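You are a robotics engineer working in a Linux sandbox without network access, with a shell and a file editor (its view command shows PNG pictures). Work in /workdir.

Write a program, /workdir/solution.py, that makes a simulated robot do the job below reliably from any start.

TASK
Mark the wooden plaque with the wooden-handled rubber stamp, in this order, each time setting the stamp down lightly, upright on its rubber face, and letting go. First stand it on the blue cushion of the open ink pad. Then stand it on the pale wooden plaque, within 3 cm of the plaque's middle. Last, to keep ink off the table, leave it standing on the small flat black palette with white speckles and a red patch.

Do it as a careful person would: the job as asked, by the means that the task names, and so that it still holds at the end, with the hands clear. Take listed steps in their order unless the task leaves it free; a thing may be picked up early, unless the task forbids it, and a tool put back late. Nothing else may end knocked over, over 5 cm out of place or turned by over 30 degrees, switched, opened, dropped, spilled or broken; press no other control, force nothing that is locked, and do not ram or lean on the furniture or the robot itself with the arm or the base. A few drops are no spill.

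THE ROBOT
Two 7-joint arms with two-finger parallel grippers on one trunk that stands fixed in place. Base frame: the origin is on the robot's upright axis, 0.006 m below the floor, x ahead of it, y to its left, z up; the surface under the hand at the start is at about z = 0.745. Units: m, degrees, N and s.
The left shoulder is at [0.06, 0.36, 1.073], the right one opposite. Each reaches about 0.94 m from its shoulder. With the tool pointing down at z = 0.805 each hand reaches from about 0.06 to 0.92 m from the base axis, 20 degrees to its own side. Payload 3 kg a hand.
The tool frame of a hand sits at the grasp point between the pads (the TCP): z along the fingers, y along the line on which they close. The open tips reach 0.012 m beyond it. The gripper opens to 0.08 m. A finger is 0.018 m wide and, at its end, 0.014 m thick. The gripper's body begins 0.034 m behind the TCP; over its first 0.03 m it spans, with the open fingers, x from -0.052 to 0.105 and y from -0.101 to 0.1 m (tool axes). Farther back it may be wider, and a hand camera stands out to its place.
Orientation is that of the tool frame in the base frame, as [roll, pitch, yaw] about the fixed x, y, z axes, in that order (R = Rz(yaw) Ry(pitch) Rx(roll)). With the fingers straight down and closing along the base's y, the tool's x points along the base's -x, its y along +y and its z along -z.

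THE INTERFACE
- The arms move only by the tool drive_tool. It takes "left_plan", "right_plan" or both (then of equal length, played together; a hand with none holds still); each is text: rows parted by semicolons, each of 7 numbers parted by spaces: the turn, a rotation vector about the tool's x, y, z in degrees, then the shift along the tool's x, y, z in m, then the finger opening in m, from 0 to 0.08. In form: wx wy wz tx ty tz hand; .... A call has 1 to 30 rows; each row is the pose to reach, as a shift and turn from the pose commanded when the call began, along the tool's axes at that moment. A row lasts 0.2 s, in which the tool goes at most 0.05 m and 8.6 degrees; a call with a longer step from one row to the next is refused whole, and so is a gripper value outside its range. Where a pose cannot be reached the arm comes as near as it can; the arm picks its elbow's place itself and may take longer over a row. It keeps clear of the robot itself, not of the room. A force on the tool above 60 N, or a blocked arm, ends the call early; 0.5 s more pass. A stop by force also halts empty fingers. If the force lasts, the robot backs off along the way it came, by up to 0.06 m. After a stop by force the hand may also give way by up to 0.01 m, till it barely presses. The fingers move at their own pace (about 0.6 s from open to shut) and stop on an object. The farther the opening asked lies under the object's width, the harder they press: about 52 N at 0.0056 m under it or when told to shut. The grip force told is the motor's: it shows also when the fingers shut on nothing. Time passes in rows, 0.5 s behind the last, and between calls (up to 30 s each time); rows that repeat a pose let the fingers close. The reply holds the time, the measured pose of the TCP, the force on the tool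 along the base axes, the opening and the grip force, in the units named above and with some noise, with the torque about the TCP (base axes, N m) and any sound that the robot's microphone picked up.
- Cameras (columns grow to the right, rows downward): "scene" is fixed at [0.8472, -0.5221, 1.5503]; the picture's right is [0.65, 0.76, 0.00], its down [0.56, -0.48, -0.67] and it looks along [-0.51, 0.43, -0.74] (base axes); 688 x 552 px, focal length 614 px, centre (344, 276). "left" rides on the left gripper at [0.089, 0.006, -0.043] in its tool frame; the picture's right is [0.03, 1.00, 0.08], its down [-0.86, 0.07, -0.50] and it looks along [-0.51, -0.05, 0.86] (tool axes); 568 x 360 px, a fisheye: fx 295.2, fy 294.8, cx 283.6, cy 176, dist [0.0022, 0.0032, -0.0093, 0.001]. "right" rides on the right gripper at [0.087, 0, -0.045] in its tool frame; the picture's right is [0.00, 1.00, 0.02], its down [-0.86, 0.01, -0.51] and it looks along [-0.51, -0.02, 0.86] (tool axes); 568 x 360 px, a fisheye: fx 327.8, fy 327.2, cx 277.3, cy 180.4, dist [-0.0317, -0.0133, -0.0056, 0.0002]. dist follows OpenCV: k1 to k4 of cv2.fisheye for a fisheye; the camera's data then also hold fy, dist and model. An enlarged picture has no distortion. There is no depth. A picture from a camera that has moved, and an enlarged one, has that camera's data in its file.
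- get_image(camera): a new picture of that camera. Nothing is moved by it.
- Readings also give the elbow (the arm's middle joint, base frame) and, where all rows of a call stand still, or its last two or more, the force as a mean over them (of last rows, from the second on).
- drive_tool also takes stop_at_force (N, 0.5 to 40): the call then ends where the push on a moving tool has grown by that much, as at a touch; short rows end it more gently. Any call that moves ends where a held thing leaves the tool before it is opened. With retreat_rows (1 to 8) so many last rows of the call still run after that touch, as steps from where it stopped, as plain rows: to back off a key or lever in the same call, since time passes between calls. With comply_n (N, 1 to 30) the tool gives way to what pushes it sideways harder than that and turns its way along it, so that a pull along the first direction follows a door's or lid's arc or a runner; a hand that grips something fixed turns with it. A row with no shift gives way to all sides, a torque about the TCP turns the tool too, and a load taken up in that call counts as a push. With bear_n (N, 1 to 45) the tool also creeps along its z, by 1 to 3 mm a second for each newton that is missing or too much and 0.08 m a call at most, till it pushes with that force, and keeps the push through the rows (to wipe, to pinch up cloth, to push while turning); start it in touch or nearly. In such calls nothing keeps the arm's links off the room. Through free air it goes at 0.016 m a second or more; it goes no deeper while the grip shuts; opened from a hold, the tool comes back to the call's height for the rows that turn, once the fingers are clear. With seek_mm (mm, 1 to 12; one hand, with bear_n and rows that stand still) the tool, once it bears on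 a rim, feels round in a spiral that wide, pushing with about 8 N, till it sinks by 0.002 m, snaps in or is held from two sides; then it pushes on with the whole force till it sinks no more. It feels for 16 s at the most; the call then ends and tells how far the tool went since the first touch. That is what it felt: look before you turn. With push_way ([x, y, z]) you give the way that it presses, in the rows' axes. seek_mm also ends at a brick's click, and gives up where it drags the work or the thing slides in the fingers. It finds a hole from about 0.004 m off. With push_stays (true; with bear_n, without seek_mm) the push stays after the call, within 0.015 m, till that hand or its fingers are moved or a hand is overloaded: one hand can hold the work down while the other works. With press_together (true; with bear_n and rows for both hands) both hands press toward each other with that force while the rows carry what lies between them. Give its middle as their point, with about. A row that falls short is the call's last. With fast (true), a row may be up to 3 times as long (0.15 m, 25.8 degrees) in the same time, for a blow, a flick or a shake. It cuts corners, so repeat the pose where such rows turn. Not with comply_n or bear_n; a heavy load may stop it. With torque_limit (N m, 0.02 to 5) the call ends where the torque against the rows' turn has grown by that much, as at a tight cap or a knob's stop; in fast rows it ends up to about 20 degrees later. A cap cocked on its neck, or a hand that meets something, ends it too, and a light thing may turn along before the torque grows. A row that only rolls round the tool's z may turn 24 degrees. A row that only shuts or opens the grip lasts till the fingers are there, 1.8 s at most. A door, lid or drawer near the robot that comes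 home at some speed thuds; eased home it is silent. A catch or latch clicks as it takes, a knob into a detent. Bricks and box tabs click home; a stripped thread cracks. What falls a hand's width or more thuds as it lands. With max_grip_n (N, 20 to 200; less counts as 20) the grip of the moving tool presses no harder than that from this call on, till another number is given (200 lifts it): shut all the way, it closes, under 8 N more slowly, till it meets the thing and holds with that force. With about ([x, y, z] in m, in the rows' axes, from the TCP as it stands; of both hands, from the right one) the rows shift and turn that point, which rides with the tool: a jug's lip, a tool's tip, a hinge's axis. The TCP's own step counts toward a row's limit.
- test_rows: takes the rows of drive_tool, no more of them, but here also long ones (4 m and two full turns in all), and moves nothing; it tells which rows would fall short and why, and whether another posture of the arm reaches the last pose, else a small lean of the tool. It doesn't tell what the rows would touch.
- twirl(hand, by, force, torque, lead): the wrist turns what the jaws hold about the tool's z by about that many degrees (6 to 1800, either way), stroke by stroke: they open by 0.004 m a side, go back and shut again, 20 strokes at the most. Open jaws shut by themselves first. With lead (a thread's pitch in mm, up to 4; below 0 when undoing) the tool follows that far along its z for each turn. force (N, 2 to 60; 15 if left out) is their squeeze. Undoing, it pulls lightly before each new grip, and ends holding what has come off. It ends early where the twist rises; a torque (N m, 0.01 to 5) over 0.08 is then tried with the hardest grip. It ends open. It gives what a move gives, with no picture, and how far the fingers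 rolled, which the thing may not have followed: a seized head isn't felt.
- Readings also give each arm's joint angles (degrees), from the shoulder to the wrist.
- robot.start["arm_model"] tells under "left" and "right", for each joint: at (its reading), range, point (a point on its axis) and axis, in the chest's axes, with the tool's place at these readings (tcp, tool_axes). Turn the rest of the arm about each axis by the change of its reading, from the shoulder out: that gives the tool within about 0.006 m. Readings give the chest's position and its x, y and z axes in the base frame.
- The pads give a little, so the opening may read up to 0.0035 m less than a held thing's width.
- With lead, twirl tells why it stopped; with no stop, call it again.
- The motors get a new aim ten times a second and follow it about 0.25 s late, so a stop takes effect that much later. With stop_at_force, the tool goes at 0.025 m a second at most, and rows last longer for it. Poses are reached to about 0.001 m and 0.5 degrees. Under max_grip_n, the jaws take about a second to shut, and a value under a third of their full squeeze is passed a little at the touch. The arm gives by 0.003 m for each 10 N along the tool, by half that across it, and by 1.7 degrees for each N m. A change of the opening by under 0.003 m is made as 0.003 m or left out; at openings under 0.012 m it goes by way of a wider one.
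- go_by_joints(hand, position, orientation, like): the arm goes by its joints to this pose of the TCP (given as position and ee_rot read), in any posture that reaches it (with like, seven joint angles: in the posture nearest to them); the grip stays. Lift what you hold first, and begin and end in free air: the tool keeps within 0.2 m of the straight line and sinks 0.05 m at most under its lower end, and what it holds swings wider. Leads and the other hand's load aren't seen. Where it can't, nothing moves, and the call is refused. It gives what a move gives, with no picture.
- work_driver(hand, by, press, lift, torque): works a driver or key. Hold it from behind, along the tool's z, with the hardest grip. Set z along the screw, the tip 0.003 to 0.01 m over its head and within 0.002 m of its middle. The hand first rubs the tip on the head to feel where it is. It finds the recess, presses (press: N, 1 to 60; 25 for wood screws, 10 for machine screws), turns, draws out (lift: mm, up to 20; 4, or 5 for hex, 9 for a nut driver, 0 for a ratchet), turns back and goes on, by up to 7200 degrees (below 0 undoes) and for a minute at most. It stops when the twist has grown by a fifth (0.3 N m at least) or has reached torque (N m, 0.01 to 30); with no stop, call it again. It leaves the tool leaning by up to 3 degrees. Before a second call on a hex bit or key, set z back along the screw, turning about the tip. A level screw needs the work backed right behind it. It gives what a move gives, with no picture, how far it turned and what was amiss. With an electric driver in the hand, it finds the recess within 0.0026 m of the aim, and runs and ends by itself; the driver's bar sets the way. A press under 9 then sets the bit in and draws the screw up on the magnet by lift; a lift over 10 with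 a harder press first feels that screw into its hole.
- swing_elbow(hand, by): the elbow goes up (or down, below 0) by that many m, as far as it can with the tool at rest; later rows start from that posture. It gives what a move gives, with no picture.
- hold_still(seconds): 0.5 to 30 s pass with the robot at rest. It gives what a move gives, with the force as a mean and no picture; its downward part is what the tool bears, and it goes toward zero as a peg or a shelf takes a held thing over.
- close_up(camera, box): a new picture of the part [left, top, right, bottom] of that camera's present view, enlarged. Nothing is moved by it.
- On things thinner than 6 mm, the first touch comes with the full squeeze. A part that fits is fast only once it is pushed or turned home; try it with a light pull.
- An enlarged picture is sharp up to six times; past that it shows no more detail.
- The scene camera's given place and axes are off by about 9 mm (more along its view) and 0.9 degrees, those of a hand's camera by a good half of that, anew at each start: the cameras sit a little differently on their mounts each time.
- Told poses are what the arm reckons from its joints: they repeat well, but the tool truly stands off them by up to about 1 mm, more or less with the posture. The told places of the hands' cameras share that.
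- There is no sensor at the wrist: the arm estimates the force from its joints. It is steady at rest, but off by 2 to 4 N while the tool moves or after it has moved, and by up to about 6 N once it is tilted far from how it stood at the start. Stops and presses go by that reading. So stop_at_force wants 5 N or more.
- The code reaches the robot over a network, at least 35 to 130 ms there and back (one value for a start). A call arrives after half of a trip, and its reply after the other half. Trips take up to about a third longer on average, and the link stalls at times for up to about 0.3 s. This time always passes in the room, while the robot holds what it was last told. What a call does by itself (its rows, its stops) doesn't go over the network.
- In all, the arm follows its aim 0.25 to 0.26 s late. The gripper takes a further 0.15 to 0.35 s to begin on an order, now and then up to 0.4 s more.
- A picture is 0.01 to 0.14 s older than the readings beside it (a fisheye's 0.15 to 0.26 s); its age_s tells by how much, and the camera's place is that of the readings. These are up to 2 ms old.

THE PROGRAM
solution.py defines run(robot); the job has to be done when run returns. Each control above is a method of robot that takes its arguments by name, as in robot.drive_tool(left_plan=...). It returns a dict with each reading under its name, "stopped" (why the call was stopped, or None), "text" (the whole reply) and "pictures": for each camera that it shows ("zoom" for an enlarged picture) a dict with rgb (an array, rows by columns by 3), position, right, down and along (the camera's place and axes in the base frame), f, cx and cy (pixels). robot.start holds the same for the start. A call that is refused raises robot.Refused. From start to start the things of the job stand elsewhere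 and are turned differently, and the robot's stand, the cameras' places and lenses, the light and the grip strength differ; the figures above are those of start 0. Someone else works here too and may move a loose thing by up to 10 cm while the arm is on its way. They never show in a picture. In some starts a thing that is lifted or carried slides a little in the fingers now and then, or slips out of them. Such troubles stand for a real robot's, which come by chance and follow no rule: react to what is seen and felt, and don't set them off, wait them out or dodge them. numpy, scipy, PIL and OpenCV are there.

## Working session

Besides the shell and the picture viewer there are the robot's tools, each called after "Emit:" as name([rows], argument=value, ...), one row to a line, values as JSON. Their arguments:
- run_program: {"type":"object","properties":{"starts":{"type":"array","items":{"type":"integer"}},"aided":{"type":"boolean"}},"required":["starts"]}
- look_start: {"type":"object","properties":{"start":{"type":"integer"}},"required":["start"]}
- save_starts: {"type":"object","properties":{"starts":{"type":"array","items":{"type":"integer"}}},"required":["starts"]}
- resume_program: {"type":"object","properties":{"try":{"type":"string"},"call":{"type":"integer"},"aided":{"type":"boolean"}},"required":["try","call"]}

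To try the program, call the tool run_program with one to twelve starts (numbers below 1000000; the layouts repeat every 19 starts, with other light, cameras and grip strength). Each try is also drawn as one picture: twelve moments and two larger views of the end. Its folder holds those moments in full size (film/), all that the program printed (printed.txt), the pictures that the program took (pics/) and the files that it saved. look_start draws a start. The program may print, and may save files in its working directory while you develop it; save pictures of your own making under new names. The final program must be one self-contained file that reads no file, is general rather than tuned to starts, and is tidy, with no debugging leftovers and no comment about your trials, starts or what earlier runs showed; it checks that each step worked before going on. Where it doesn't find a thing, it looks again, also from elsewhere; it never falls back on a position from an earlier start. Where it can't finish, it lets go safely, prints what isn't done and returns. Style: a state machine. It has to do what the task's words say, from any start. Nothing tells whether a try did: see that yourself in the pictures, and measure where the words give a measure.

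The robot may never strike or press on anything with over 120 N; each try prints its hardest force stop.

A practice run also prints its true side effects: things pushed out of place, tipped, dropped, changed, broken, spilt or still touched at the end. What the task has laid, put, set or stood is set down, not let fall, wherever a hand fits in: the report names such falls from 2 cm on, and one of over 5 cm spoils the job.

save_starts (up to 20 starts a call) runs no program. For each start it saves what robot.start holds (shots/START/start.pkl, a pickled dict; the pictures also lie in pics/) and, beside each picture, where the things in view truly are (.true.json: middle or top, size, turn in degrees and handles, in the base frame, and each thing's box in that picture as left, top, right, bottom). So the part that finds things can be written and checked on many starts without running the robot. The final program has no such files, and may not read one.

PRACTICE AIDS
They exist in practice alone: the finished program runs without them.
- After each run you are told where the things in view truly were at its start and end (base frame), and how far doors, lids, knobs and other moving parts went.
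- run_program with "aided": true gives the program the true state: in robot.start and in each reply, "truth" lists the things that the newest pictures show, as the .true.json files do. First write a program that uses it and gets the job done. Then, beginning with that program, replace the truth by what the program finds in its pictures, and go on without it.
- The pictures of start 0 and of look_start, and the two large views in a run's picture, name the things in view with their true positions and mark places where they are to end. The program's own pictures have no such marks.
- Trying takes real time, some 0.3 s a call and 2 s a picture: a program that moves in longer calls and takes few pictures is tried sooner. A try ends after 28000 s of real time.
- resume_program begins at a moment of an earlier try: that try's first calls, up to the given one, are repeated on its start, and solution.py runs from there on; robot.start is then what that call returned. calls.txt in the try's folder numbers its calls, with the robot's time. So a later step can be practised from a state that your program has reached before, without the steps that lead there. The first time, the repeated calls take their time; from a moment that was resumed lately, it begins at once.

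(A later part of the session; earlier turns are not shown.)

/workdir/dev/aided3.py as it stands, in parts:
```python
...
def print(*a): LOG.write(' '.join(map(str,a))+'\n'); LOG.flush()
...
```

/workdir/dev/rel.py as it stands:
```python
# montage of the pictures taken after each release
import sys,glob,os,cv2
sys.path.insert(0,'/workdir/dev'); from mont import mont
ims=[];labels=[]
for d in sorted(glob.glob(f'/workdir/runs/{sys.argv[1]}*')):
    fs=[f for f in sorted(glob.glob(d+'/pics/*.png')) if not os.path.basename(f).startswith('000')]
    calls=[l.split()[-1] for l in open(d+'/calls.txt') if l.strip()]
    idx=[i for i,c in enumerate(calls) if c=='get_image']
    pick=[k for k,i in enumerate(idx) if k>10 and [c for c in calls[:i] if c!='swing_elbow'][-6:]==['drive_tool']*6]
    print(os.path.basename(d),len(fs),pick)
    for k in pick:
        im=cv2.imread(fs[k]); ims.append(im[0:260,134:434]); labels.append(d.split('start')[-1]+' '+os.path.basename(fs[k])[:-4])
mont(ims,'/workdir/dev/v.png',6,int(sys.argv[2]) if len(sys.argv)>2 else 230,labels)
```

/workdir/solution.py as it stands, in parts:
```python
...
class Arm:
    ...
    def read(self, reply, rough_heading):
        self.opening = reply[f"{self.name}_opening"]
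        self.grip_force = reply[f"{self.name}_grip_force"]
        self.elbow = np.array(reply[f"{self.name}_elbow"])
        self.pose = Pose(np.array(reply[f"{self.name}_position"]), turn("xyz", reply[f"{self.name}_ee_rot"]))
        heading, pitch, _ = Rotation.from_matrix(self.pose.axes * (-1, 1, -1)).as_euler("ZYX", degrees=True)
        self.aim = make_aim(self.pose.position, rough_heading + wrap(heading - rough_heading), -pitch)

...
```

Emit:
run_program(starts=[513,515,516,517,518,520,528,529,531])

```text
start 513: the program ran to its end; ended at 186 s after 101 calls; force stops 0; side effects: none; picture: runs/026_start513/film.png
truly, at the start (base frame, m): rubber stamp middle [0.565, 0.014, 0.784], turned -72.0 degrees; ink pad top [0.417, 0.238, 0.759], turned 45.0 degrees; wooden plaque middle [0.43, -0.385, 0.753], turned -81.0 degrees; black paint palette middle [0.661, -0.019, 0.75], turned -148.0 degrees; paint pot middle [0.635, -0.161, 0.765], turned -110.0 degrees; embosser lever middle [0.786, 0.277, 0.888], turned to -65.0 degrees (shut -65.0, open 0.0); foiled card token middle [0.655, 0.162, 0.747], turned -104.0 degrees; paint brush middle [0.666, -0.278, 0.751], turned -16.0 degrees; bottle cap middle [0.74, -0.473, 0.919], turned -127.0 degrees; water jar middle [0.754, -0.192, 0.788], turned -115.0 degrees; ink pad middle [0.391, 0.264, 0.754], turned 45.0 degrees; yellow bowl middle [0.661, -0.398, 0.765], turned -151.0 degrees; bead jar middle [0.779, -0.363, 0.793], turned -92.0 degrees; foiled card token middle [0.763, 0.137, 0.747], turned -134.0 degrees; water bottle middle [0.74, -0.473, 0.834], turned -127.0 degrees; desk fan vanes middle [0.947, -0.048, 1.011], turned to 0.0 degrees (shut 0.0, open 180.0)
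truly, at the end (base frame, m): rubber stamp middle [0.659, -0.021, 0.794], turned 127.0 degrees; ink pad top [0.417, 0.238, 0.76], turned 45.0 degrees; wooden plaque middle [0.43, -0.385, 0.753], turned -81.0 degrees; black paint palette middle [0.661, -0.019, 0.75], turned -148.0 degrees; ink pad middle [0.391, 0.264, 0.754], turned 45.0 degrees
truly, parts that move: embosser lever turns from -65 (shut) to 0 (open) degrees: -65 at the start, -65 to -65 on the way, -65 at the end; desk fan vanes turns from 0 (shut) to 180 (open) degrees: 0 at the start, 0 to 0 on the way, 0 at the end; glue gun trigger slides from 0 (shut) to 12 (open) mm: -0 at the start, -0 to -0 on the way, -0 at the end; desk fan speed dial turns from 0 (shut) to 120 (open) degrees: 0 at the start, 0 to 0 on the way, 0 at the end; kitchen scale tare button slides from 0 (shut) to 2 (open) mm: -0 at the start, -0 to -0 on the way, -0 at the end
The stamp stands on the ink pad.
The stamp stands on the plaque.
The stamp stands on the palette.

start 515: the program ran to its end; ended at 177 s after 103 calls; force stops 0; side effects: none; picture: runs/026_start515/film.png
truly, at the start (base frame, m): rubber stamp middle [0.373, -0.077, 0.787], turned -96.0 degrees; ink pad top [0.39, 0.29, 0.762], turned -161.0 degrees; wooden plaque middle [0.395, -0.186, 0.756], turned 101.0 degrees; black paint palette middle [0.643, -0.05, 0.752], turned -24.0 degrees; foiled card token middle [0.666, 0.235, 0.75], turned -100.0 degrees; ink pad middle [0.402, 0.256, 0.756], turned -161.0 degrees; embosser lever middle [0.779, 0.264, 0.89], turned to -65.0 degrees (shut -65.0, open 0.0); foiled card token middle [0.765, 0.175, 0.75], turned -130.0 degrees; yellow bowl middle [0.648, -0.4, 0.767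], turned -57.0 degrees; paint brush middle [0.692, -0.302, 0.753], turned -6.0 degrees; paint pot middle [0.706, -0.237, 0.768], turned -67.0 degrees; bottle cap middle [0.772, -0.523, 0.921], turned -128.0 degrees; bead jar middle [0.81, -0.404, 0.795], turned -125.0 degrees; water bottle middle [0.772, -0.523, 0.837], turned -128.0 degrees; water jar middle [0.804, -0.165, 0.79], turned -90.0 degrees; index card middle [0.658, -0.561, 0.748], its own corners [[0.615, -0.501, 0.748], [0.626, -0.627, 0.748], [0.702, -0.621, 0.748], [0.691, -0.494, 0.748]], 100% lying open
truly, at the end (base frame, m): rubber stamp middle [0.642, -0.05, 0.796], turned -102.0 degrees; ink pad top [0.39, 0.29, 0.762], turned -161.0 degrees; wooden plaque middle [0.395, -0.186, 0.756], turned 101.0 degrees; black paint palette middle [0.643, -0.05, 0.752], turned -24.0 degrees; ink pad middle [0.402, 0.256, 0.756], turned -161.0 degrees
truly, parts that move: embosser lever turns from -65 (shut) to 0 (open) degrees: -65 at the start, -65 to -65 on the way, -65 at the end; desk fan vanes turns from 0 (shut) to 180 (open) degrees: 0 at the start, 0 to 0 on the way, 0 at the end; desk fan speed dial turns from 0 (shut) to 120 (open) degrees: 0 at the start, 0 to 0 on the way, 0 at the end; kitchen scale tare button slides from 0 (shut) to 2 (open) mm: -0 at the start, -0 to -0 on the way, -0 at the end
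The stamp stands on the ink pad.
The stamp stands on the plaque.
The stamp stands on the palette.

start 516: the program ran to its end; ended at 186 s after 103 calls; force stops 0; side effects: none; picture: runs/026_start516/film.png
truly, at the start (base frame, m): rubber stamp middle [0.45, -0.064, 0.77], turned -113.0 degrees; ink pad top [0.629, 0.163, 0.745], turned 113.0 degrees; wooden plaque middle [0.537, -0.162, 0.739], turned -140.0 degrees; black paint palette middle [0.719, -0.026, 0.736], turned -69.0 degrees; ink pad middle [0.595, 0.149, 0.739], turned 113.0 degrees; paint brush middle [0.689, -0.24, 0.737], turned -9.0 degrees; foiled card token middle [0.742, 0.142, 0.733], turned -74.0 degrees; yellow bowl middle [0.691, -0.391, 0.751], turned -63.0 degrees; paint pot middle [0.714, -0.179, 0.751], turned -118.0 degrees; embosser lever middle [0.86, 0.253, 0.874], turned to -65.0 degrees (shut -65.0, open 0.0); foiled card token middle [0.826, 0.181, 0.733], turned -87.0 degrees; index card middle [0.62, -0.545, 0.732], its own corners [[0.586, -0.479, 0.732], [0.578, -0.606, 0.732], [0.654, -0.611, 0.732], [0.661, -0.484, 0.732]], 100% lying open; bead jar middle [0.818, -0.361, 0.779], turned -55.0 degrees; water jar middle [0.848, -0.221, 0.774], turned -63.0 degrees
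truly, at the end (base frame, m): rubber stamp middle [0.719, -0.027, 0.78], turned -153.0 degrees; ink pad top [0.629, 0.163, 0.746], turned 113.0 degrees; wooden plaque middle [0.537, -0.162, 0.739], turned -140.0 degrees; black paint palette middle [0.72, -0.026, 0.736], turned -69.0 degrees
truly, parts that move: embosser lever turns from -65 (shut) to 0 (open) degrees: -65 at the start, -65 to -65 on the way, -65 at the end; glue gun trigger slides from 0 (shut) to 12 (open) mm: -0 at the start, -0 to -0 on the way, -0 at the end; desk fan vanes turns from 0 (shut) to 180 (open) degrees: 0 at the start, 0 to 0 on the way, 0 at the end; desk fan speed dial turns from 0 (shut) to 120 (open) degrees: 0 at the start, 0 to 0 on the way, 0 at the end; kitchen scale tare button slides from 0 (shut) to 2 (open) mm: -0 at the start, -0 to -0 on the way, -0 at the end
The stamp stands on the ink pad.
The stamp stands on the plaque.
The stamp stands on the palette.

start 517: the program ran to its end; ended at 176 s after 103 calls; force stops 0; side effects: none; picture: runs/026_start517/film.png
truly, at the start (base frame, m): rubber stamp middle [0.525, -0.075, 0.782], turned -89.0 degrees; ink pad top [0.564, 0.056, 0.757], turned -63.0 degrees; wooden plaque middle [0.613, -0.372, 0.751], turned 91.0 degrees; black paint palette middle [0.747, -0.041, 0.748], turned 50.0 degrees; ink pad middle [0.596, 0.072, 0.751], turned -63.0 degrees; paint pot middle [0.772, -0.267, 0.763], turned -123.0 degrees; yellow bowl middle [0.746, -0.464, 0.762], turned -107.0 degrees; paint brush middle [0.796, -0.336, 0.748], turned 0.0 degrees; bead jar middle [0.84, -0.4, 0.79], turned -102.0 degrees; bottle cap middle [0.847, -0.559, 0.916], turned -68.0 degrees; foiled card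 token middle [0.739, 0.168, 0.745], turned -142.0 degrees; water jar middle [0.884, -0.206, 0.785], turned -41.0 degrees; index card middle [0.7, -0.599, 0.743], its own corners [[0.662, -0.535, 0.743], [0.662, -0.662, 0.743], [0.738, -0.662, 0.743], [0.738, -0.535, 0.743]], 100% lying open; water bottle middle [0.847, -0.559, 0.832], turned -68.0 degrees
truly, at the end (base frame, m): rubber stamp middle [0.747, -0.042, 0.792], turned -46.0 degrees; ink pad top [0.564, 0.056, 0.757], turned -63.0 degrees; wooden plaque middle [0.613, -0.372, 0.751], turned 91.0 degrees; black paint palette middle [0.748, -0.041, 0.748], turned 50.0 degrees
truly, parts that move: embosser lever turns from -65 (shut) to 0 (open) degrees: -65 at the start, -65 to -65 on the way, -65 at the end; desk fan speed dial turns from 0 (shut) to 120 (open) degrees: 0 at the start, 0 to 0 on the way, 0 at the end; kitchen scale tare button slides from 0 (shut) to 2 (open) mm: -0 at the start, -0 to -0 on the way, -0 at the end; desk fan vanes turns from 0 (shut) to 180 (open) degrees: 0 at the start, 0 to 0 on the way, 0 at the end
The stamp stands on the ink pad.
The stamp stands on the plaque.
The stamp stands on the palette.

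start 518: the program ran to its end; ended at 185 s after 105 calls; force stops 0; side effects: none; picture: runs/026_start518/film.png
truly, at the start (base frame, m): rubber stamp middle [0.618, -0.05, 0.774], turned -101.0 degrees; ink pad top [0.609, 0.294, 0.749], turned -97.0 degrees; wooden plaque middle [0.572, -0.342, 0.743], turned 57.0 degrees; black paint palette middle [0.689, -0.089, 0.74], turned 149.0 degrees; ink pad middle [0.645, 0.29, 0.743], turned -97.0 degrees; embosser lever middle [0.895, 0.213, 0.878], turned to -65.0 degrees (shut -65.0, open 0.0); foiled card token middle [0.72, 0.114, 0.737], turned -153.0 degrees; yellow bowl middle [0.681, -0.428, 0.754], turned -107.0 degrees; foiled card token middle [0.794, 0.086, 0.737], turned -80.0 degrees; paint brush middle [0.769, -0.284, 0.74], turned -11.0 degrees; paint pot middle [0.767, -0.212, 0.755], turned -132.0 degrees; bead jar middle [0.823, -0.409, 0.782], turned -68.0 degrees; water bottle middle [0.812, -0.526, 0.824], turned -130.0 degrees; water jar middle [0.865, -0.212, 0.777], turned -38.0 degrees; index card middle [0.68, -0.592, 0.735], its own corners [[0.644, -0.528, 0.735], [0.64, -0.655, 0.735], [0.716, -0.657, 0.735], [0.72, -0.53, 0.735]], 100% lying open; varnish pot middle [0.987, 0.047, 0.757], turned -50.0 degrees
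truly, at the end (base frame, m): rubber stamp middle [0.689, -0.088, 0.783], turned -116.0 degrees; ink pad top [0.609, 0.294, 0.749], turned -97.0 degrees; wooden plaque middle [0.572, -0.342, 0.743], turned 57.0 degrees; black paint palette middle [0.689, -0.089, 0.74], turned 149.0 degrees
truly, parts that move: embosser lever turns from -65 (shut) to 0 (open) degrees: -65 at the start, -65 to -65 on the way, -65 at the end; desk fan speed dial turns from 0 (shut) to 120 (open) degrees: 0 at the start, 0 to 0 on the way, 0 at the end; desk fan vanes turns from 0 (shut) to 180 (open) degrees: 0 at the start, 0 to 0 on the way, 0 at the end
The stamp stands on the ink pad.
The stamp stands on the plaque.
The stamp stands on the palette.

start 520: the program ran to its end; ended at 180 s after 98 calls; force stops 0; side effects: none; picture: runs/026_start520/film.png
truly, at the start (base frame, m): rubber stamp middle [0.353, -0.21, 0.776], turned -74.0 degrees; ink pad top [0.419, 0.188, 0.751], turned 121.0 degrees; wooden plaque middle [0.447, -0.122, 0.745], turned 127.0 degrees; black paint palette middle [0.565, -0.052, 0.741], turned 99.0 degrees; foiled card token middle [0.596, 0.278, 0.739], turned -98.0 degrees; embosser lever middle [0.724, 0.349, 0.879], turned to -65.0 degrees (shut -65.0, open 0.0); foiled card token middle [0.655, 0.206, 0.739], turned -130.0 degrees; yellow bowl middle [0.653, -0.289, 0.756], turned -123.0 degrees; ink pad middle [0.388, 0.169, 0.745], turned 121.0 degrees; paint brush middle [0.653, -0.205, 0.742], turned 21.0 degrees; paint pot middle [0.673, -0.134, 0.757], turned -85.0 degrees; bead jar middle [0.764, -0.326, 0.784], turned -98.0 degrees; bottle cap middle [0.78, -0.463, 0.91], turned -85.0 degrees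; index card middle [0.639, -0.48, 0.737], its own corners [[0.593, -0.422, 0.737], [0.61, -0.548, 0.737], [0.685, -0.538, 0.737], [0.669, -0.412, 0.737]], 100% lying open; varnish pot middle [0.807, 0.25, 0.759], turned -104.0 degrees; water bottle middle [0.78, -0.463, 0.826], turned -85.0 degrees
truly, at the end (base frame, m): rubber stamp middle [0.565, -0.052, 0.785], turned -4.0 degrees; ink pad top [0.419, 0.188, 0.751], turned 121.0 degrees; wooden plaque middle [0.447, -0.122, 0.745], turned 127.0 degrees; black paint palette middle [0.565, -0.053, 0.741], turned 99.0 degrees; ink pad middle [0.388, 0.169, 0.745], turned 121.0 degrees; embosser lever middle [0.724, 0.349, 0.879], turned to -65.0 degrees (shut -65.0, open 0.0)
truly, parts that move: embosser lever turns from -65 (shut) to 0 (open) degrees: -65 at the start, -65 to -65 on the way, -65 at the end; desk fan vanes turns from 0 (shut) to 180 (open) degrees: 0 at the start, 0 to 0 on the way, 0 at the end; desk fan speed dial turns from 0 (shut) to 120 (open) degrees: 0 at the start, 0 to 0 on the way, 0 at the end; glue gun trigger slides from 0 (shut) to 12 (open) mm: -0 at the start, -0 to -0 on the way, -0 at the end
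The stamp stands on the ink pad.
The stamp stands on the plaque.
The stamp stands on the palette.

start 528: the program ran to its end; ended at 181 s after 97 calls; force stops 0; side effects: none; picture: runs/026_start528/film.png
truly, at the start (base frame, m): rubber stamp middle [0.543, -0.015, 0.785], turned -106.0 degrees; ink pad top [0.738, 0.203, 0.76], turned 94.0 degrees; wooden plaque middle [0.568, -0.245, 0.754], turned 48.0 degrees; black paint palette middle [0.701, 0.038, 0.751], turned -143.0 degrees; embosser lever middle [0.791, 0.376, 0.889], turned to -65.0 degrees (shut -65.0, open 0.0); foiled card token middle [0.664, 0.318, 0.748], turned -102.0 degrees; yellow bowl middle [0.678, -0.301, 0.765], turned -123.0 degrees; ink pad middle [0.702, 0.2, 0.754], turned 94.0 degrees; foiled card token middle [0.771, 0.291, 0.748], turned -64.0 degrees; paint pot middle [0.673, -0.136, 0.766], turned -116.0 degrees; bottle cap middle [0.834, -0.449, 0.919], turned -55.0 degrees; bead jar middle [0.816, -0.284, 0.793], turned -110.0 degrees; paint brush middle [0.768, -0.199, 0.751], turned 7.0 degrees; index card middle [0.687, -0.451, 0.746], its own corners [[0.642, -0.392, 0.746], [0.656, -0.518, 0.746], [0.731, -0.51, 0.746], [0.718, -0.384, 0.746]], 100% lying open; water bottle middle [0.834, -0.449, 0.835], turned -55.0 degrees; water jar middle [0.836, -0.043, 0.788], turned -32.0 degrees
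truly, at the end (base frame, m): rubber stamp middle [0.7, 0.038, 0.795], turned -66.0 degrees; ink pad top [0.738, 0.203, 0.76], turned 94.0 degrees; wooden plaque middle [0.568, -0.245, 0.754], turned 48.0 degrees; black paint palette middle [0.701, 0.038, 0.751], turned -143.0 degrees
truly, parts that move: embosser lever turns from -65 (shut) to 0 (open) degrees: -65 at the start, -65 to -65 on the way, -65 at the end; glue gun trigger slides from 0 (shut) to 12 (open) mm: -0 at the start, -0 to -0 on the way, -0 at the end; desk fan vanes turns from 0 (shut) to 180 (open) degrees: 0 at the start, 0 to 0 on the way, 0 at the end; desk fan speed dial turns from 0 (shut) to 120 (open) degrees: 0 at the start, 0 to 0 on the way, 0 at the end; kitchen scale tare button slides from 0 (shut) to 2 (open) mm: -0 at the start, -0 to -0 on the way, -0 at the end
The stamp stands on the ink pad.
The stamp stands on the plaque.
The stamp stands on the palette.

start 529: the program ran to its end; ended at 198 s after 110 calls; force stops 0; side effects: none; picture: runs/026_start529/film.png
truly, at the start (base frame, m): rubber stamp middle [0.491, 0.169, 0.77], turned -77.0 degrees; ink pad top [0.332, 0.223, 0.745], turned -65.0 degrees; wooden plaque middle [0.481, -0.244, 0.739], turned 14.0 degrees; black paint palette middle [0.603, 0.168, 0.736], turned -39.0 degrees; paint brush middle [0.648, -0.118, 0.737], turned -18.0 degrees; embosser lever middle [0.725, 0.435, 0.874], turned to -65.0 degrees (shut -65.0, open 0.0); paint pot middle [0.658, -0.035, 0.751], turned -70.0 degrees; yellow bowl middle [0.657, -0.248, 0.75], turned -89.0 degrees; foiled card token middle [0.575, 0.385, 0.733], turned -42.0 degrees; foiled card token middle [0.647, 0.303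, 0.733], turned -89.0 degrees; bead jar middle [0.776, -0.192, 0.779], turned -79.0 degrees; water jar middle [0.774, -0.004, 0.774], turned -92.0 degrees; ink pad middle [0.365, 0.238, 0.74], turned -65.0 degrees; index card middle [0.624, -0.392, 0.732], its own corners [[0.579, -0.333, 0.732], [0.593, -0.46, 0.732], [0.669, -0.451, 0.732], [0.655, -0.325, 0.732]], 100% lying open; crayon stub middle [0.842, -0.248, 0.736], turned -77.0 degrees; water bottle middle [0.807, -0.372, 0.82], turned -61.0 degrees
truly, at the end (base frame, m): rubber stamp middle [0.602, 0.168, 0.78], turned -128.0 degrees; ink pad top [0.332, 0.223, 0.746], turned -65.0 degrees; wooden plaque middle [0.481, -0.244, 0.739], turned 14.0 degrees; black paint palette middle [0.603, 0.168, 0.736], turned -39.0 degrees; ink pad middle [0.365, 0.238, 0.74], turned -65.0 degrees; foiled card token middle [0.575, 0.385, 0.733], turned -42.0 degrees
truly, parts that move: embosser lever turns from -65 (shut) to 0 (open) degrees: -65 at the start, -65 to -65 on the way, -65 at the end; glue gun trigger slides from 0 (shut) to 12 (open) mm: -0 at the start, -0 to -0 on the way, -0 at the end; desk fan vanes turns from 0 (shut) to 180 (open) degrees: 0 at the start, 0 to 0 on the way, 0 at the end; desk fan speed dial turns from 0 (shut) to 120 (open) degrees: 0 at the start, 0 to 0 on the way, 0 at the end; kitchen scale tare button slides from 0 (shut) to 2 (open) mm: -0 at the start, -0 to -0 on the way, -0 at the end
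The stamp stands on the ink pad.
The stamp stands on the plaque.
The stamp stands on the palette.

start 531: the program ran to its end; ended at 183 s after 96 calls; force stops 0; side effects: none; picture: runs/026_start531/film.png
truly, at the start (base frame, m): rubber stamp middle [0.406, -0.028, 0.775], turned -83.0 degrees; ink pad top [0.473, 0.191, 0.75], turned 172.0 degrees; wooden plaque middle [0.382, -0.356, 0.744], turned 150.0 degrees; black paint palette middle [0.652, -0.075, 0.74], turned 177.0 degrees; embosser lever middle [0.785, 0.239, 0.878], turned to -65.0 degrees (shut -65.0, open 0.0); foiled card token middle [0.626, 0.152, 0.738], turned -65.0 degrees; ink pad middle [0.468, 0.156, 0.744], turned 172.0 degrees; paint pot middle [0.584, -0.257, 0.756], turned -86.0 degrees; yellow bowl middle [0.582, -0.429, 0.756], turned -84.0 degrees; foiled card token middle [0.777, 0.126, 0.738], turned -70.0 degrees; paint brush middle [0.696, -0.316, 0.741], turned 13.0 degrees; bead jar middle [0.733, -0.381, 0.783], turned -95.0 degrees; water jar middle [0.781, -0.223, 0.778], turned -102.0 degrees; varnish pot middle [0.898, 0.092, 0.758], turned -77.0 degrees; index card middle [0.594, -0.572, 0.736], its own corners [[0.556, -0.509, 0.736], [0.556, -0.636, 0.736], [0.632, -0.636, 0.736], [0.632, -0.509, 0.736]], 100% lying open; bottle cap middle [0.8, -0.57, 0.909], turned -95.0 degrees
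truly, at the end (base frame, m): rubber stamp middle [0.651, -0.075, 0.784], turned -75.0 degrees; ink pad top [0.473, 0.191, 0.75], turned 172.0 degrees; wooden plaque middle [0.382, -0.356, 0.744], turned 150.0 degrees; black paint palette middle [0.652, -0.075, 0.74], turned 177.0 degrees; ink pad middle [0.468, 0.156, 0.744], turned 172.0 degrees; yellow bowl middle [0.582, -0.429, 0.756], turned -84.0 degrees
truly, parts that move: embosser lever turns from -65 (shut) to 0 (open) degrees: -65 at the start, -65 to -65 on the way, -65 at the end; glue gun trigger slides from 0 (shut) to 12 (open) mm: -0 at the start, -0 to -0 on the way, -0 at the end; desk fan vanes turns from 0 (shut) to 180 (open) degrees: 0 at the start, 0 to 0 on the way, 0 at the end; desk fan speed dial turns from 0 (shut) to 120 (open) degrees: 0 at the start, 0 to 0 on the way, 0 at the end; kitchen scale tare button slides from 0 (shut) to 2 (open) mm: -0 at the start, -0 to -0 on the way, -0 at the end
The stamp stands on the ink pad.
The stamp stands on the plaque.
The stamp stands on the palette.
```

```bash
cd /workdir && python dev/rel.py 026 220; python dev/meas.py 026 513 515 516 517 518 520 528 529 531
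```

```text
026_start513 22 [13, 17, 21]
026_start515 22 [13, 17, 21]
026_start516 25 [13, 17, 21]
026_start517 25 [13, 17, 21]
026_start518 22 [13, 17, 21]
026_start520 22 [13, 17, 21]
026_start528 22 [13, 17, 21]
026_start529 22 [13, 17, 21]
026_start531 22 [13, 17, 21]
513 097_right: 4 mm (fit 0.97/0.93)
515 096_left: 6 mm (fit 0.97/0.85)
516 086_left: 4 mm (fit 0.92/0.79)
517 093_right: 5 mm (fit 0.97/0.88)
518 101_right: 2 mm (fit 0.97/0.83)
520 088_right: 4 mm (fit 0.96/0.81)
528 088_left: 4 mm (fit 0.93/0.81)
529 099_left: 4 mm (fit 0.79/0.83)
531 095_right: 7 mm (fit 0.96/0.89)
```

View /workdir/dev/v.png

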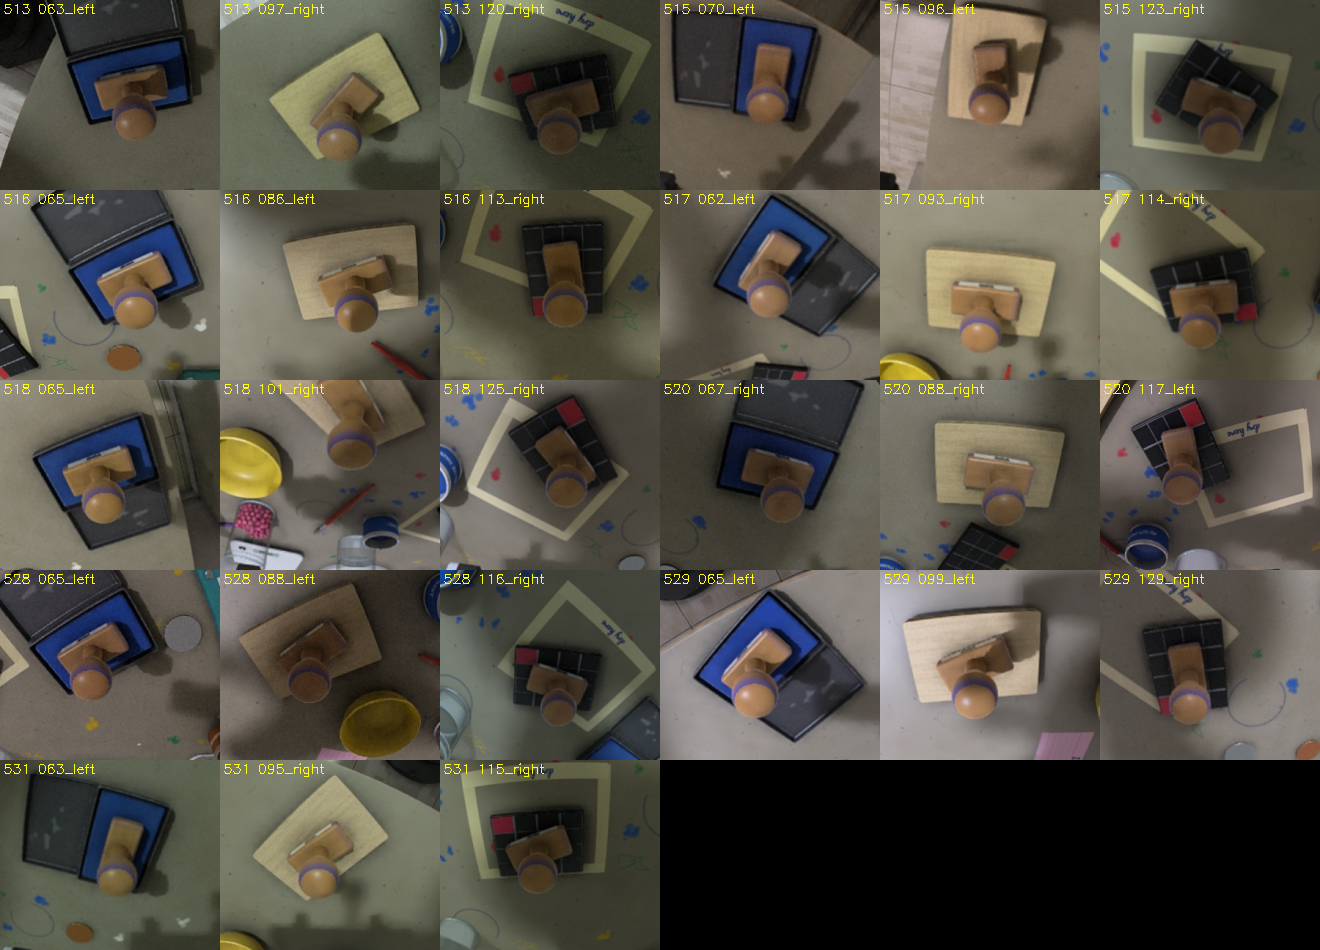

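```bash
cd /workdir && md5sum solution.py && wc -l solution.py && python -c "import ast;ast.parse(open('solution.py').read());print('ok')" && grep -nE "open\(|truth|pickle|imwrite|\.save\(|np\.load" solution.py; ls
```

```text
9018ed1082f4eb707e4e4a30dc657844  solution.py
1220 solution.py
ok
dev
parts
pics
runs
shots
solution.py
start0
```

Emit:
run_program(starts=[312], aided=false)

```text
start 312: the program ran to its end; ended at 195 s after 107 calls; force stops 0; side effects: none; picture: runs/027_start312/film.png
truly, at the start (base frame, m): rubber stamp middle [0.337, 0.059, 0.77], turned -80.0 degrees; ink pad top [0.498, 0.168, 0.745], turned 42.0 degrees; wooden plaque middle [0.32, -0.145, 0.739], turned -167.0 degrees; black paint palette middle [0.613, -0.042, 0.736], turned 17.0 degrees; paint pot middle [0.536, -0.18, 0.751], turned -51.0 degrees; embosser lever middle [0.762, 0.248, 0.874], turned to -65.0 degrees (shut -65.0, open 0.0); paint brush middle [0.649, -0.301, 0.736], turned 6.0 degrees; water jar middle [0.752, -0.214, 0.774], turned -125.0 degrees; yellow bowl middle [0.504, -0.39, 0.751], turned -125.0 degrees; bead jar middle [0.682, -0.39, 0.779], turned -110.0 degrees; ink pad middle [0.474, 0.194, 0.739], turned 42.0 degrees; foiled card token middle [0.733, 0.177, 0.733], turned -93.0 degrees; foiled card token middle [0.635, 0.118, 0.733], turned -49.0 degrees; desk fan vanes middle [0.893, -0.09, 0.996], turned to 0.0 degrees (shut 0.0, open 180.0); desk fan speed dial middle [0.865, -0.086, 0.778], turned to 0.0 degrees (shut 0.0, open 120.0); crayon stub middle [0.747, -0.438, 0.735], turned -97.0 degrees
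truly, at the end (base frame, m): rubber stamp middle [0.614, -0.041, 0.779], turned 123.0 degrees; ink pad top [0.498, 0.168, 0.745], turned 42.0 degrees; wooden plaque middle [0.32, -0.145, 0.739], turned -167.0 degrees; black paint palette middle [0.613, -0.042, 0.736], turned 17.0 degrees; yellow bowl middle [0.504, -0.39, 0.751], turned -125.0 degrees; index card middle [0.517, -0.548, 0.731], its own corners [[0.483, -0.482, 0.731], [0.475, -0.609, 0.731], [0.551, -0.614, 0.731], [0.559, -0.487, 0.731]], 100% lying open; ink pad middle [0.474, 0.194, 0.739], turned 42.0 degrees; bottle cap middle [0.707, -0.559, 0.905], turned -74.0 degrees; glue stick cap middle [0.63, -0.62, 0.809], turned -104.0 degrees
truly, parts that move: embosser lever turns from -65 (shut) to 0 (open) degrees: -65 at the start, -65 to -65 on the way, -65 at the end; desk fan vanes turns from 0 (shut) to 180 (open) degrees: 0 at the start, 0 to 0 on the way, 0 at the end; desk fan speed dial turns from 0 (shut) to 120 (open) degrees: 0 at the start, 0 to 0 on the way, 0 at the end; glue gun trigger slides from 0 (shut) to 12 (open) mm: -0 at the start, -0 to -0 on the way, -0 at the end; kitchen scale tare button slides from 0 (shut) to 2 (open) mm: -0 at the start, -0 to -0 on the way, -0 at the end
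The stamp stands on the ink pad.
The stamp stands on the plaque.
The stamp stands on the palette.
```

View /workdir/runs/027_start312/film.png

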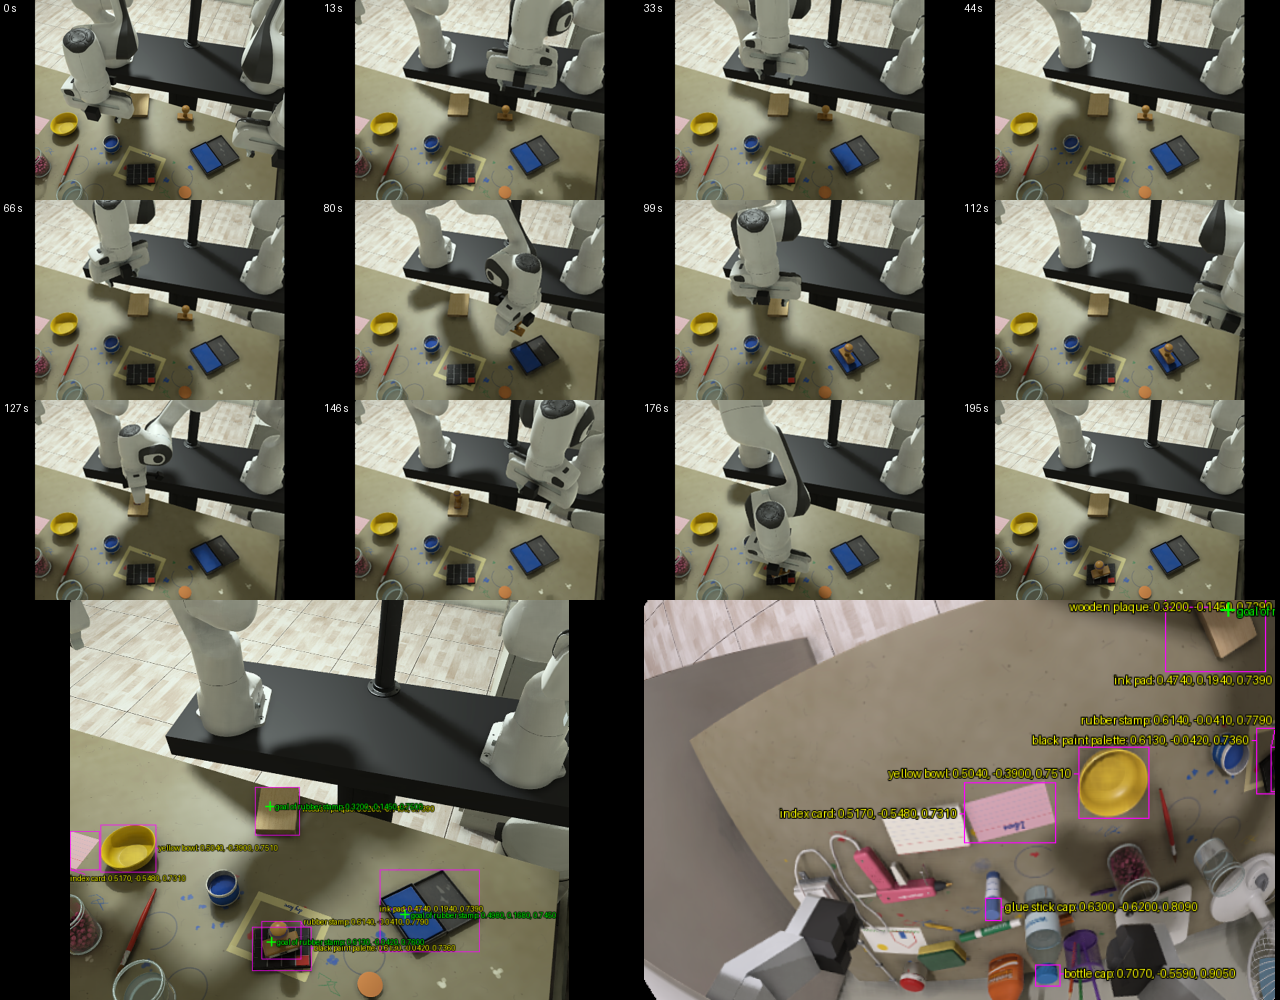

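```bash
cd /workdir/runs/027_start312 && ls . pics | head -100 && cut -c1-200 calls.txt | head -120; ls ../../dev
```

```text
.:
calls.txt
film
film.png
pics
printed.txt
solution.py

pics:
000_left.json
000_left.png
000_right.json
000_right.png
000_scene.json
000_scene.png
007_left.json
007_left.png
010_left.json
010_left.png
013_left.json
013_left.png
016_left.json
016_left.png
022_left.json
022_left.png
025_right.json
025_right.png
028_right.json
028_right.png
031_right.json
031_right.png
034_right.json
034_right.png
040_right.json
040_right.png
047_right.json
047_right.png
050_right.json
050_right.png
056_right.json
056_right.png
066_right.json
066_right.png
080_left.json
080_left.png
083_left.json
083_left.png
089_left.json
089_left.png
099_left.json
099_left.png
110_right.json
110_right.png
112_right.json
112_right.png
117_right.json
117_right.png
127_right.json
127_right.png
1 2.2 s drive_tool
2 4.1 s drive_tool
3 5.5 s go_by_joints
4 7.5 s drive_tool
5 10.0 s drive_tool
6 10.1 s get_image
7 12.7 s drive_tool
8 12.7 s get_image
9 14.7 s drive_tool
10 15.6 s swing_elbow
11 15.6 s get_image
12 18.2 s drive_tool
13 18.3 s get_image
14 20.4 s drive_tool
15 22.3 s drive_tool
16 23.1 s go_by_joints
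17 25.1 s drive_tool
18 25.2 s get_image
19 27.5 s drive_tool
20 29.9 s drive_tool
21 30.0 s get_image
22 32.5 s drive_tool
23 32.6 s get_image
24 34.6 s drive_tool
25 35.8 s swing_elbow
26 35.8 s get_image
27 38.4 s drive_tool
28 38.5 s get_image
29 41.2 s drive_tool
30 43.8 s drive_tool
31 45.2 s go_by_joints
32 47.1 s drive_tool
33 47.2 s get_image
34 60.8 s test_rows
35 63.3 s drive_tool
36 65.9 s drive_tool
37 68.3 s drive_tool
38 68.3 s get_image
39 74.2 s drive_tool
40 74.2 s get_image
41 77.1 s drive_tool
42 79.0 s drive_tool
43 80.2 s swing_elbow
44 82.1 s drive_tool
45 82.2 s get_image
46 82.4 s test_rows
47 83.6 s drive_tool
48 86.9 s drive_tool
49 91.0 s drive_tool
50 92.5 s drive_tool
51 94.7 s drive_tool
52 96.0 s drive_tool
53 96.1 s get_image
54 99.5 s drive_tool
55 101.6 s drive_tool
56 102.5 s swing_elbow
57 104.7 s drive_tool
58 105.5 s swing_elbow
59 107.3 s go_by_joints
60 109.3 s drive_tool
61 109.4 s test_rows
62 111.6 s drive_tool
63 113.5 s drive_tool
64 113.6 s get_image
65 119.2 s drive_tool
66 119.3 s get_image
67 122.1 s drive_tool
68 124.7 s drive_tool
69 127.2 s drive_tool
70 128.1 s swing_elbow
71 128.2 s get_image
72 128.3 s test_rows
73 129.5 s drive_tool
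74 130.4 s swing_elbow
75 133.5 s drive_tool
76 137.7 s drive_tool
77 139.0 s drive_tool
78 141.2 s drive_tool
79 142.6 s drive_tool
80 142.6 s get_image
81 146.3 s drive_tool
82 148.7 s drive_tool
83 149.6 s go_by_joints
84 151.6 s drive_tool
85 151.6 s test_rows
86 153.6 s drive_tool
87 155.6 s drive_tool
88 157.5 s drive_tool
89 157.6 s get_image
90 163.4 s drive_tool
91 163.5 s get_image
92 166.3 s drive_tool
93 168.7 s drive_tool
94 171.0 s drive_tool
95 171.1 s get_image
96 171.3 s test_rows
97 172.5 s drive_tool
98 176.4 s drive_tool
99 181.2 s drive_tool
100 182.5 s drive_tool
101 184.7 s drive_tool
102 186.1 s drive_tool
103 186.1 s get_image
104 188.8 s drive_tool
105 191.2 s drive_tool
106 192.6 s go_by_joints
107 194.6 s drive_tool
aided1.py
aided2.py
aided3.py
base.py
brief.sh
build.sh
built.py
c_find_old.txt
c_find_v2.txt
c_find_v3.txt
cache.py
cal_003_start12.pkl
cal_003_start3.pkl
cal_003_start5.pkl
cal_004_start0.pkl
cal_004_start1.pkl
cal_004_start10.pkl
cal_004_start11.pkl
cal_004_start13.pkl
cal_004_start14.pkl
cal_004_start2.pkl
cal_004_start4.pkl
cal_004_start6.pkl
cal_004_start7.pkl
cal_004_start8.pkl
cal_004_start9.pkl
cal_007_start0.pkl
cal_007_start15.pkl
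cal_007_start16.pkl
cal_007_start17.pkl
cal_007_start18.pkl
cal_007_start22.pkl
cal_007_start24.pkl
cal_007_start31.pkl
cal_007_start47.pkl
cal_007_start6.pkl
common.py
data.py
data2.py
ed.py
elb.py
f_job_v2.txt
fk.py
inhand.py
m0.png
m1.png
m2.png
m3.png
m4.png
meas.py
mont.py
rel.py
resume.txt
show.sh
sp.pkl
stale.txt
sum.sh
t_cal.py
t_col.py
t_dist.py
t_fall.py
t_held.py
t_held2.py
t_held3.py
t_mv.py
t_ov.py
t_plan.py
t_prof.py
t_reach.py
t_reg.py
t_seek.py
t_seek2.py
t_sp.py
t_surv.py
t_track.py
t_wall.py
top.py
topple.txt
tracing.txt
v.png
```

View /workdir/runs/027_start312/pics/099_left.png

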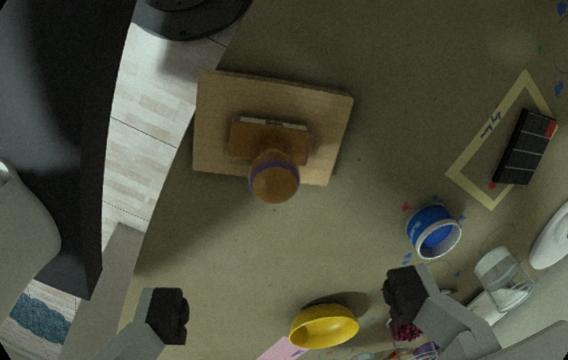

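```bash
cd /workdir && cat dev/meas.py && python dev/meas.py runs/027_start312 2>&1 | tail -5
```

```text
# usage: meas.py run start:x,y,z(plaque middle) ...  -> stamp's distance from the true plaque middle, from the raw pictures
import sys,glob,os,json,cv2,numpy as np
sys.path.insert(0,'/workdir'); import importlib.util
src=''.join(l for f in sorted(glob.glob('/workdir/parts/*.py')) for l in open(f)); import types
S=types.ModuleType('S'); sys.modules['S']=S; exec(src,S.__dict__)
def view(f):
    j=json.load(open(f[:-4]+'.json')); j={k:(np.array(v) if isinstance(v,list) else v) for k,v in j.items()}; j['rgb']=cv2.imread(f)[...,::-1]
    return S.View('left' if 'left' in f else 'right',j)
PL={0:(.43,-.385,.753,-81),1:(.411,-.233,.757,161),2:(.395,-.187,.756,101),3:(.537,-.162,.739,-140),4:(.613,-.372,.751,91),5:(.572,-.342,.743,57),6:(.496,-.359,.747,-106),7:(.447,-.122,.745,127),8:(.32,-.145,.739,-167),9:(.419,-.052,.744,26),10:(.452,-.274,.742,147),11:(.421,-.25,.746,70),12:(.551,-.332,.74,-83),13:(.43,-.301,.746,162),14:(.439,-.192,.744,97),15:(.568,-.245,.754,48),16:(.481,-.244,.739,14),17:(.418,-.179,.752,-167),18:(.382,-.356,.744,150)}
for a in sys.argv[2:]:
    st=a; *p,yaw=PL[int(a)%19]; p=np.array(p); d=f'/workdir/runs/{sys.argv[1]}_start{st}'
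    fs=[f for f in sorted(glob.glob(d+'/pics/*.png')) if not os.path.basename(f).startswith('000')]
    V=[view(f) for f in fs]; z=p[2]-0.008
    tc={c:S.table_colour([v for v in V[:10] if v.camera==c],z) for c in S.HANDS}
    calls=[l.split()[-1] for l in open(d+'/calls.txt') if l.strip()]
    idx=[i for i,c in enumerate(calls) if c=='get_image']
    pick=[k for k,i in enumerate(idx) if k>10 and [c for c in calls[:i] if c!='swing_elbow'][-6:]==['drive_tool']*6]
    out=[]
    for k in pick:
        v=V[k]
        if np.linalg.norm(v.position[:2]-p[:2])>0.16: continue
        v.colours=S.colour_maps(v.rgb,tc[v.camera],0,v.usable*v.silhouette([S.Pose(p-(0,0,.008),S.turn('z',yaw)).place(S.PLAQUE.bodies[0]*1.06)]))
        g=[S.Pose(np.array([p[0]+dx,p[1]+dy,z+.016]),S.turn('z',y)) for y in range(0,180,15) for dx in(-.02,0,.02) for dy in(-.02,0,.02)]
        pose,sup,ov=S.fit_stamp([v],g,S.SLIDING)
        if sup>.5: out.append('%s: %.0f mm (fit %.2f/%.2f)'%(os.path.basename(fs[k])[:-4],1e3*np.linalg.norm(pose.position[:2]-p[:2]),sup,ov))
    print(st,*out)
```

```bash
cd /workdir && python dev/meas.py 027 312 2>&1 | tail -5; md5sum solution.py runs/027_start312/solution.py
```

```text
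312 099_left: 2 mm (fit 0.93/0.77)
9018ed1082f4eb707e4e4a30dc657844  solution.py
9018ed1082f4eb707e4e4a30dc657844  runs/027_start312/solution.py
```

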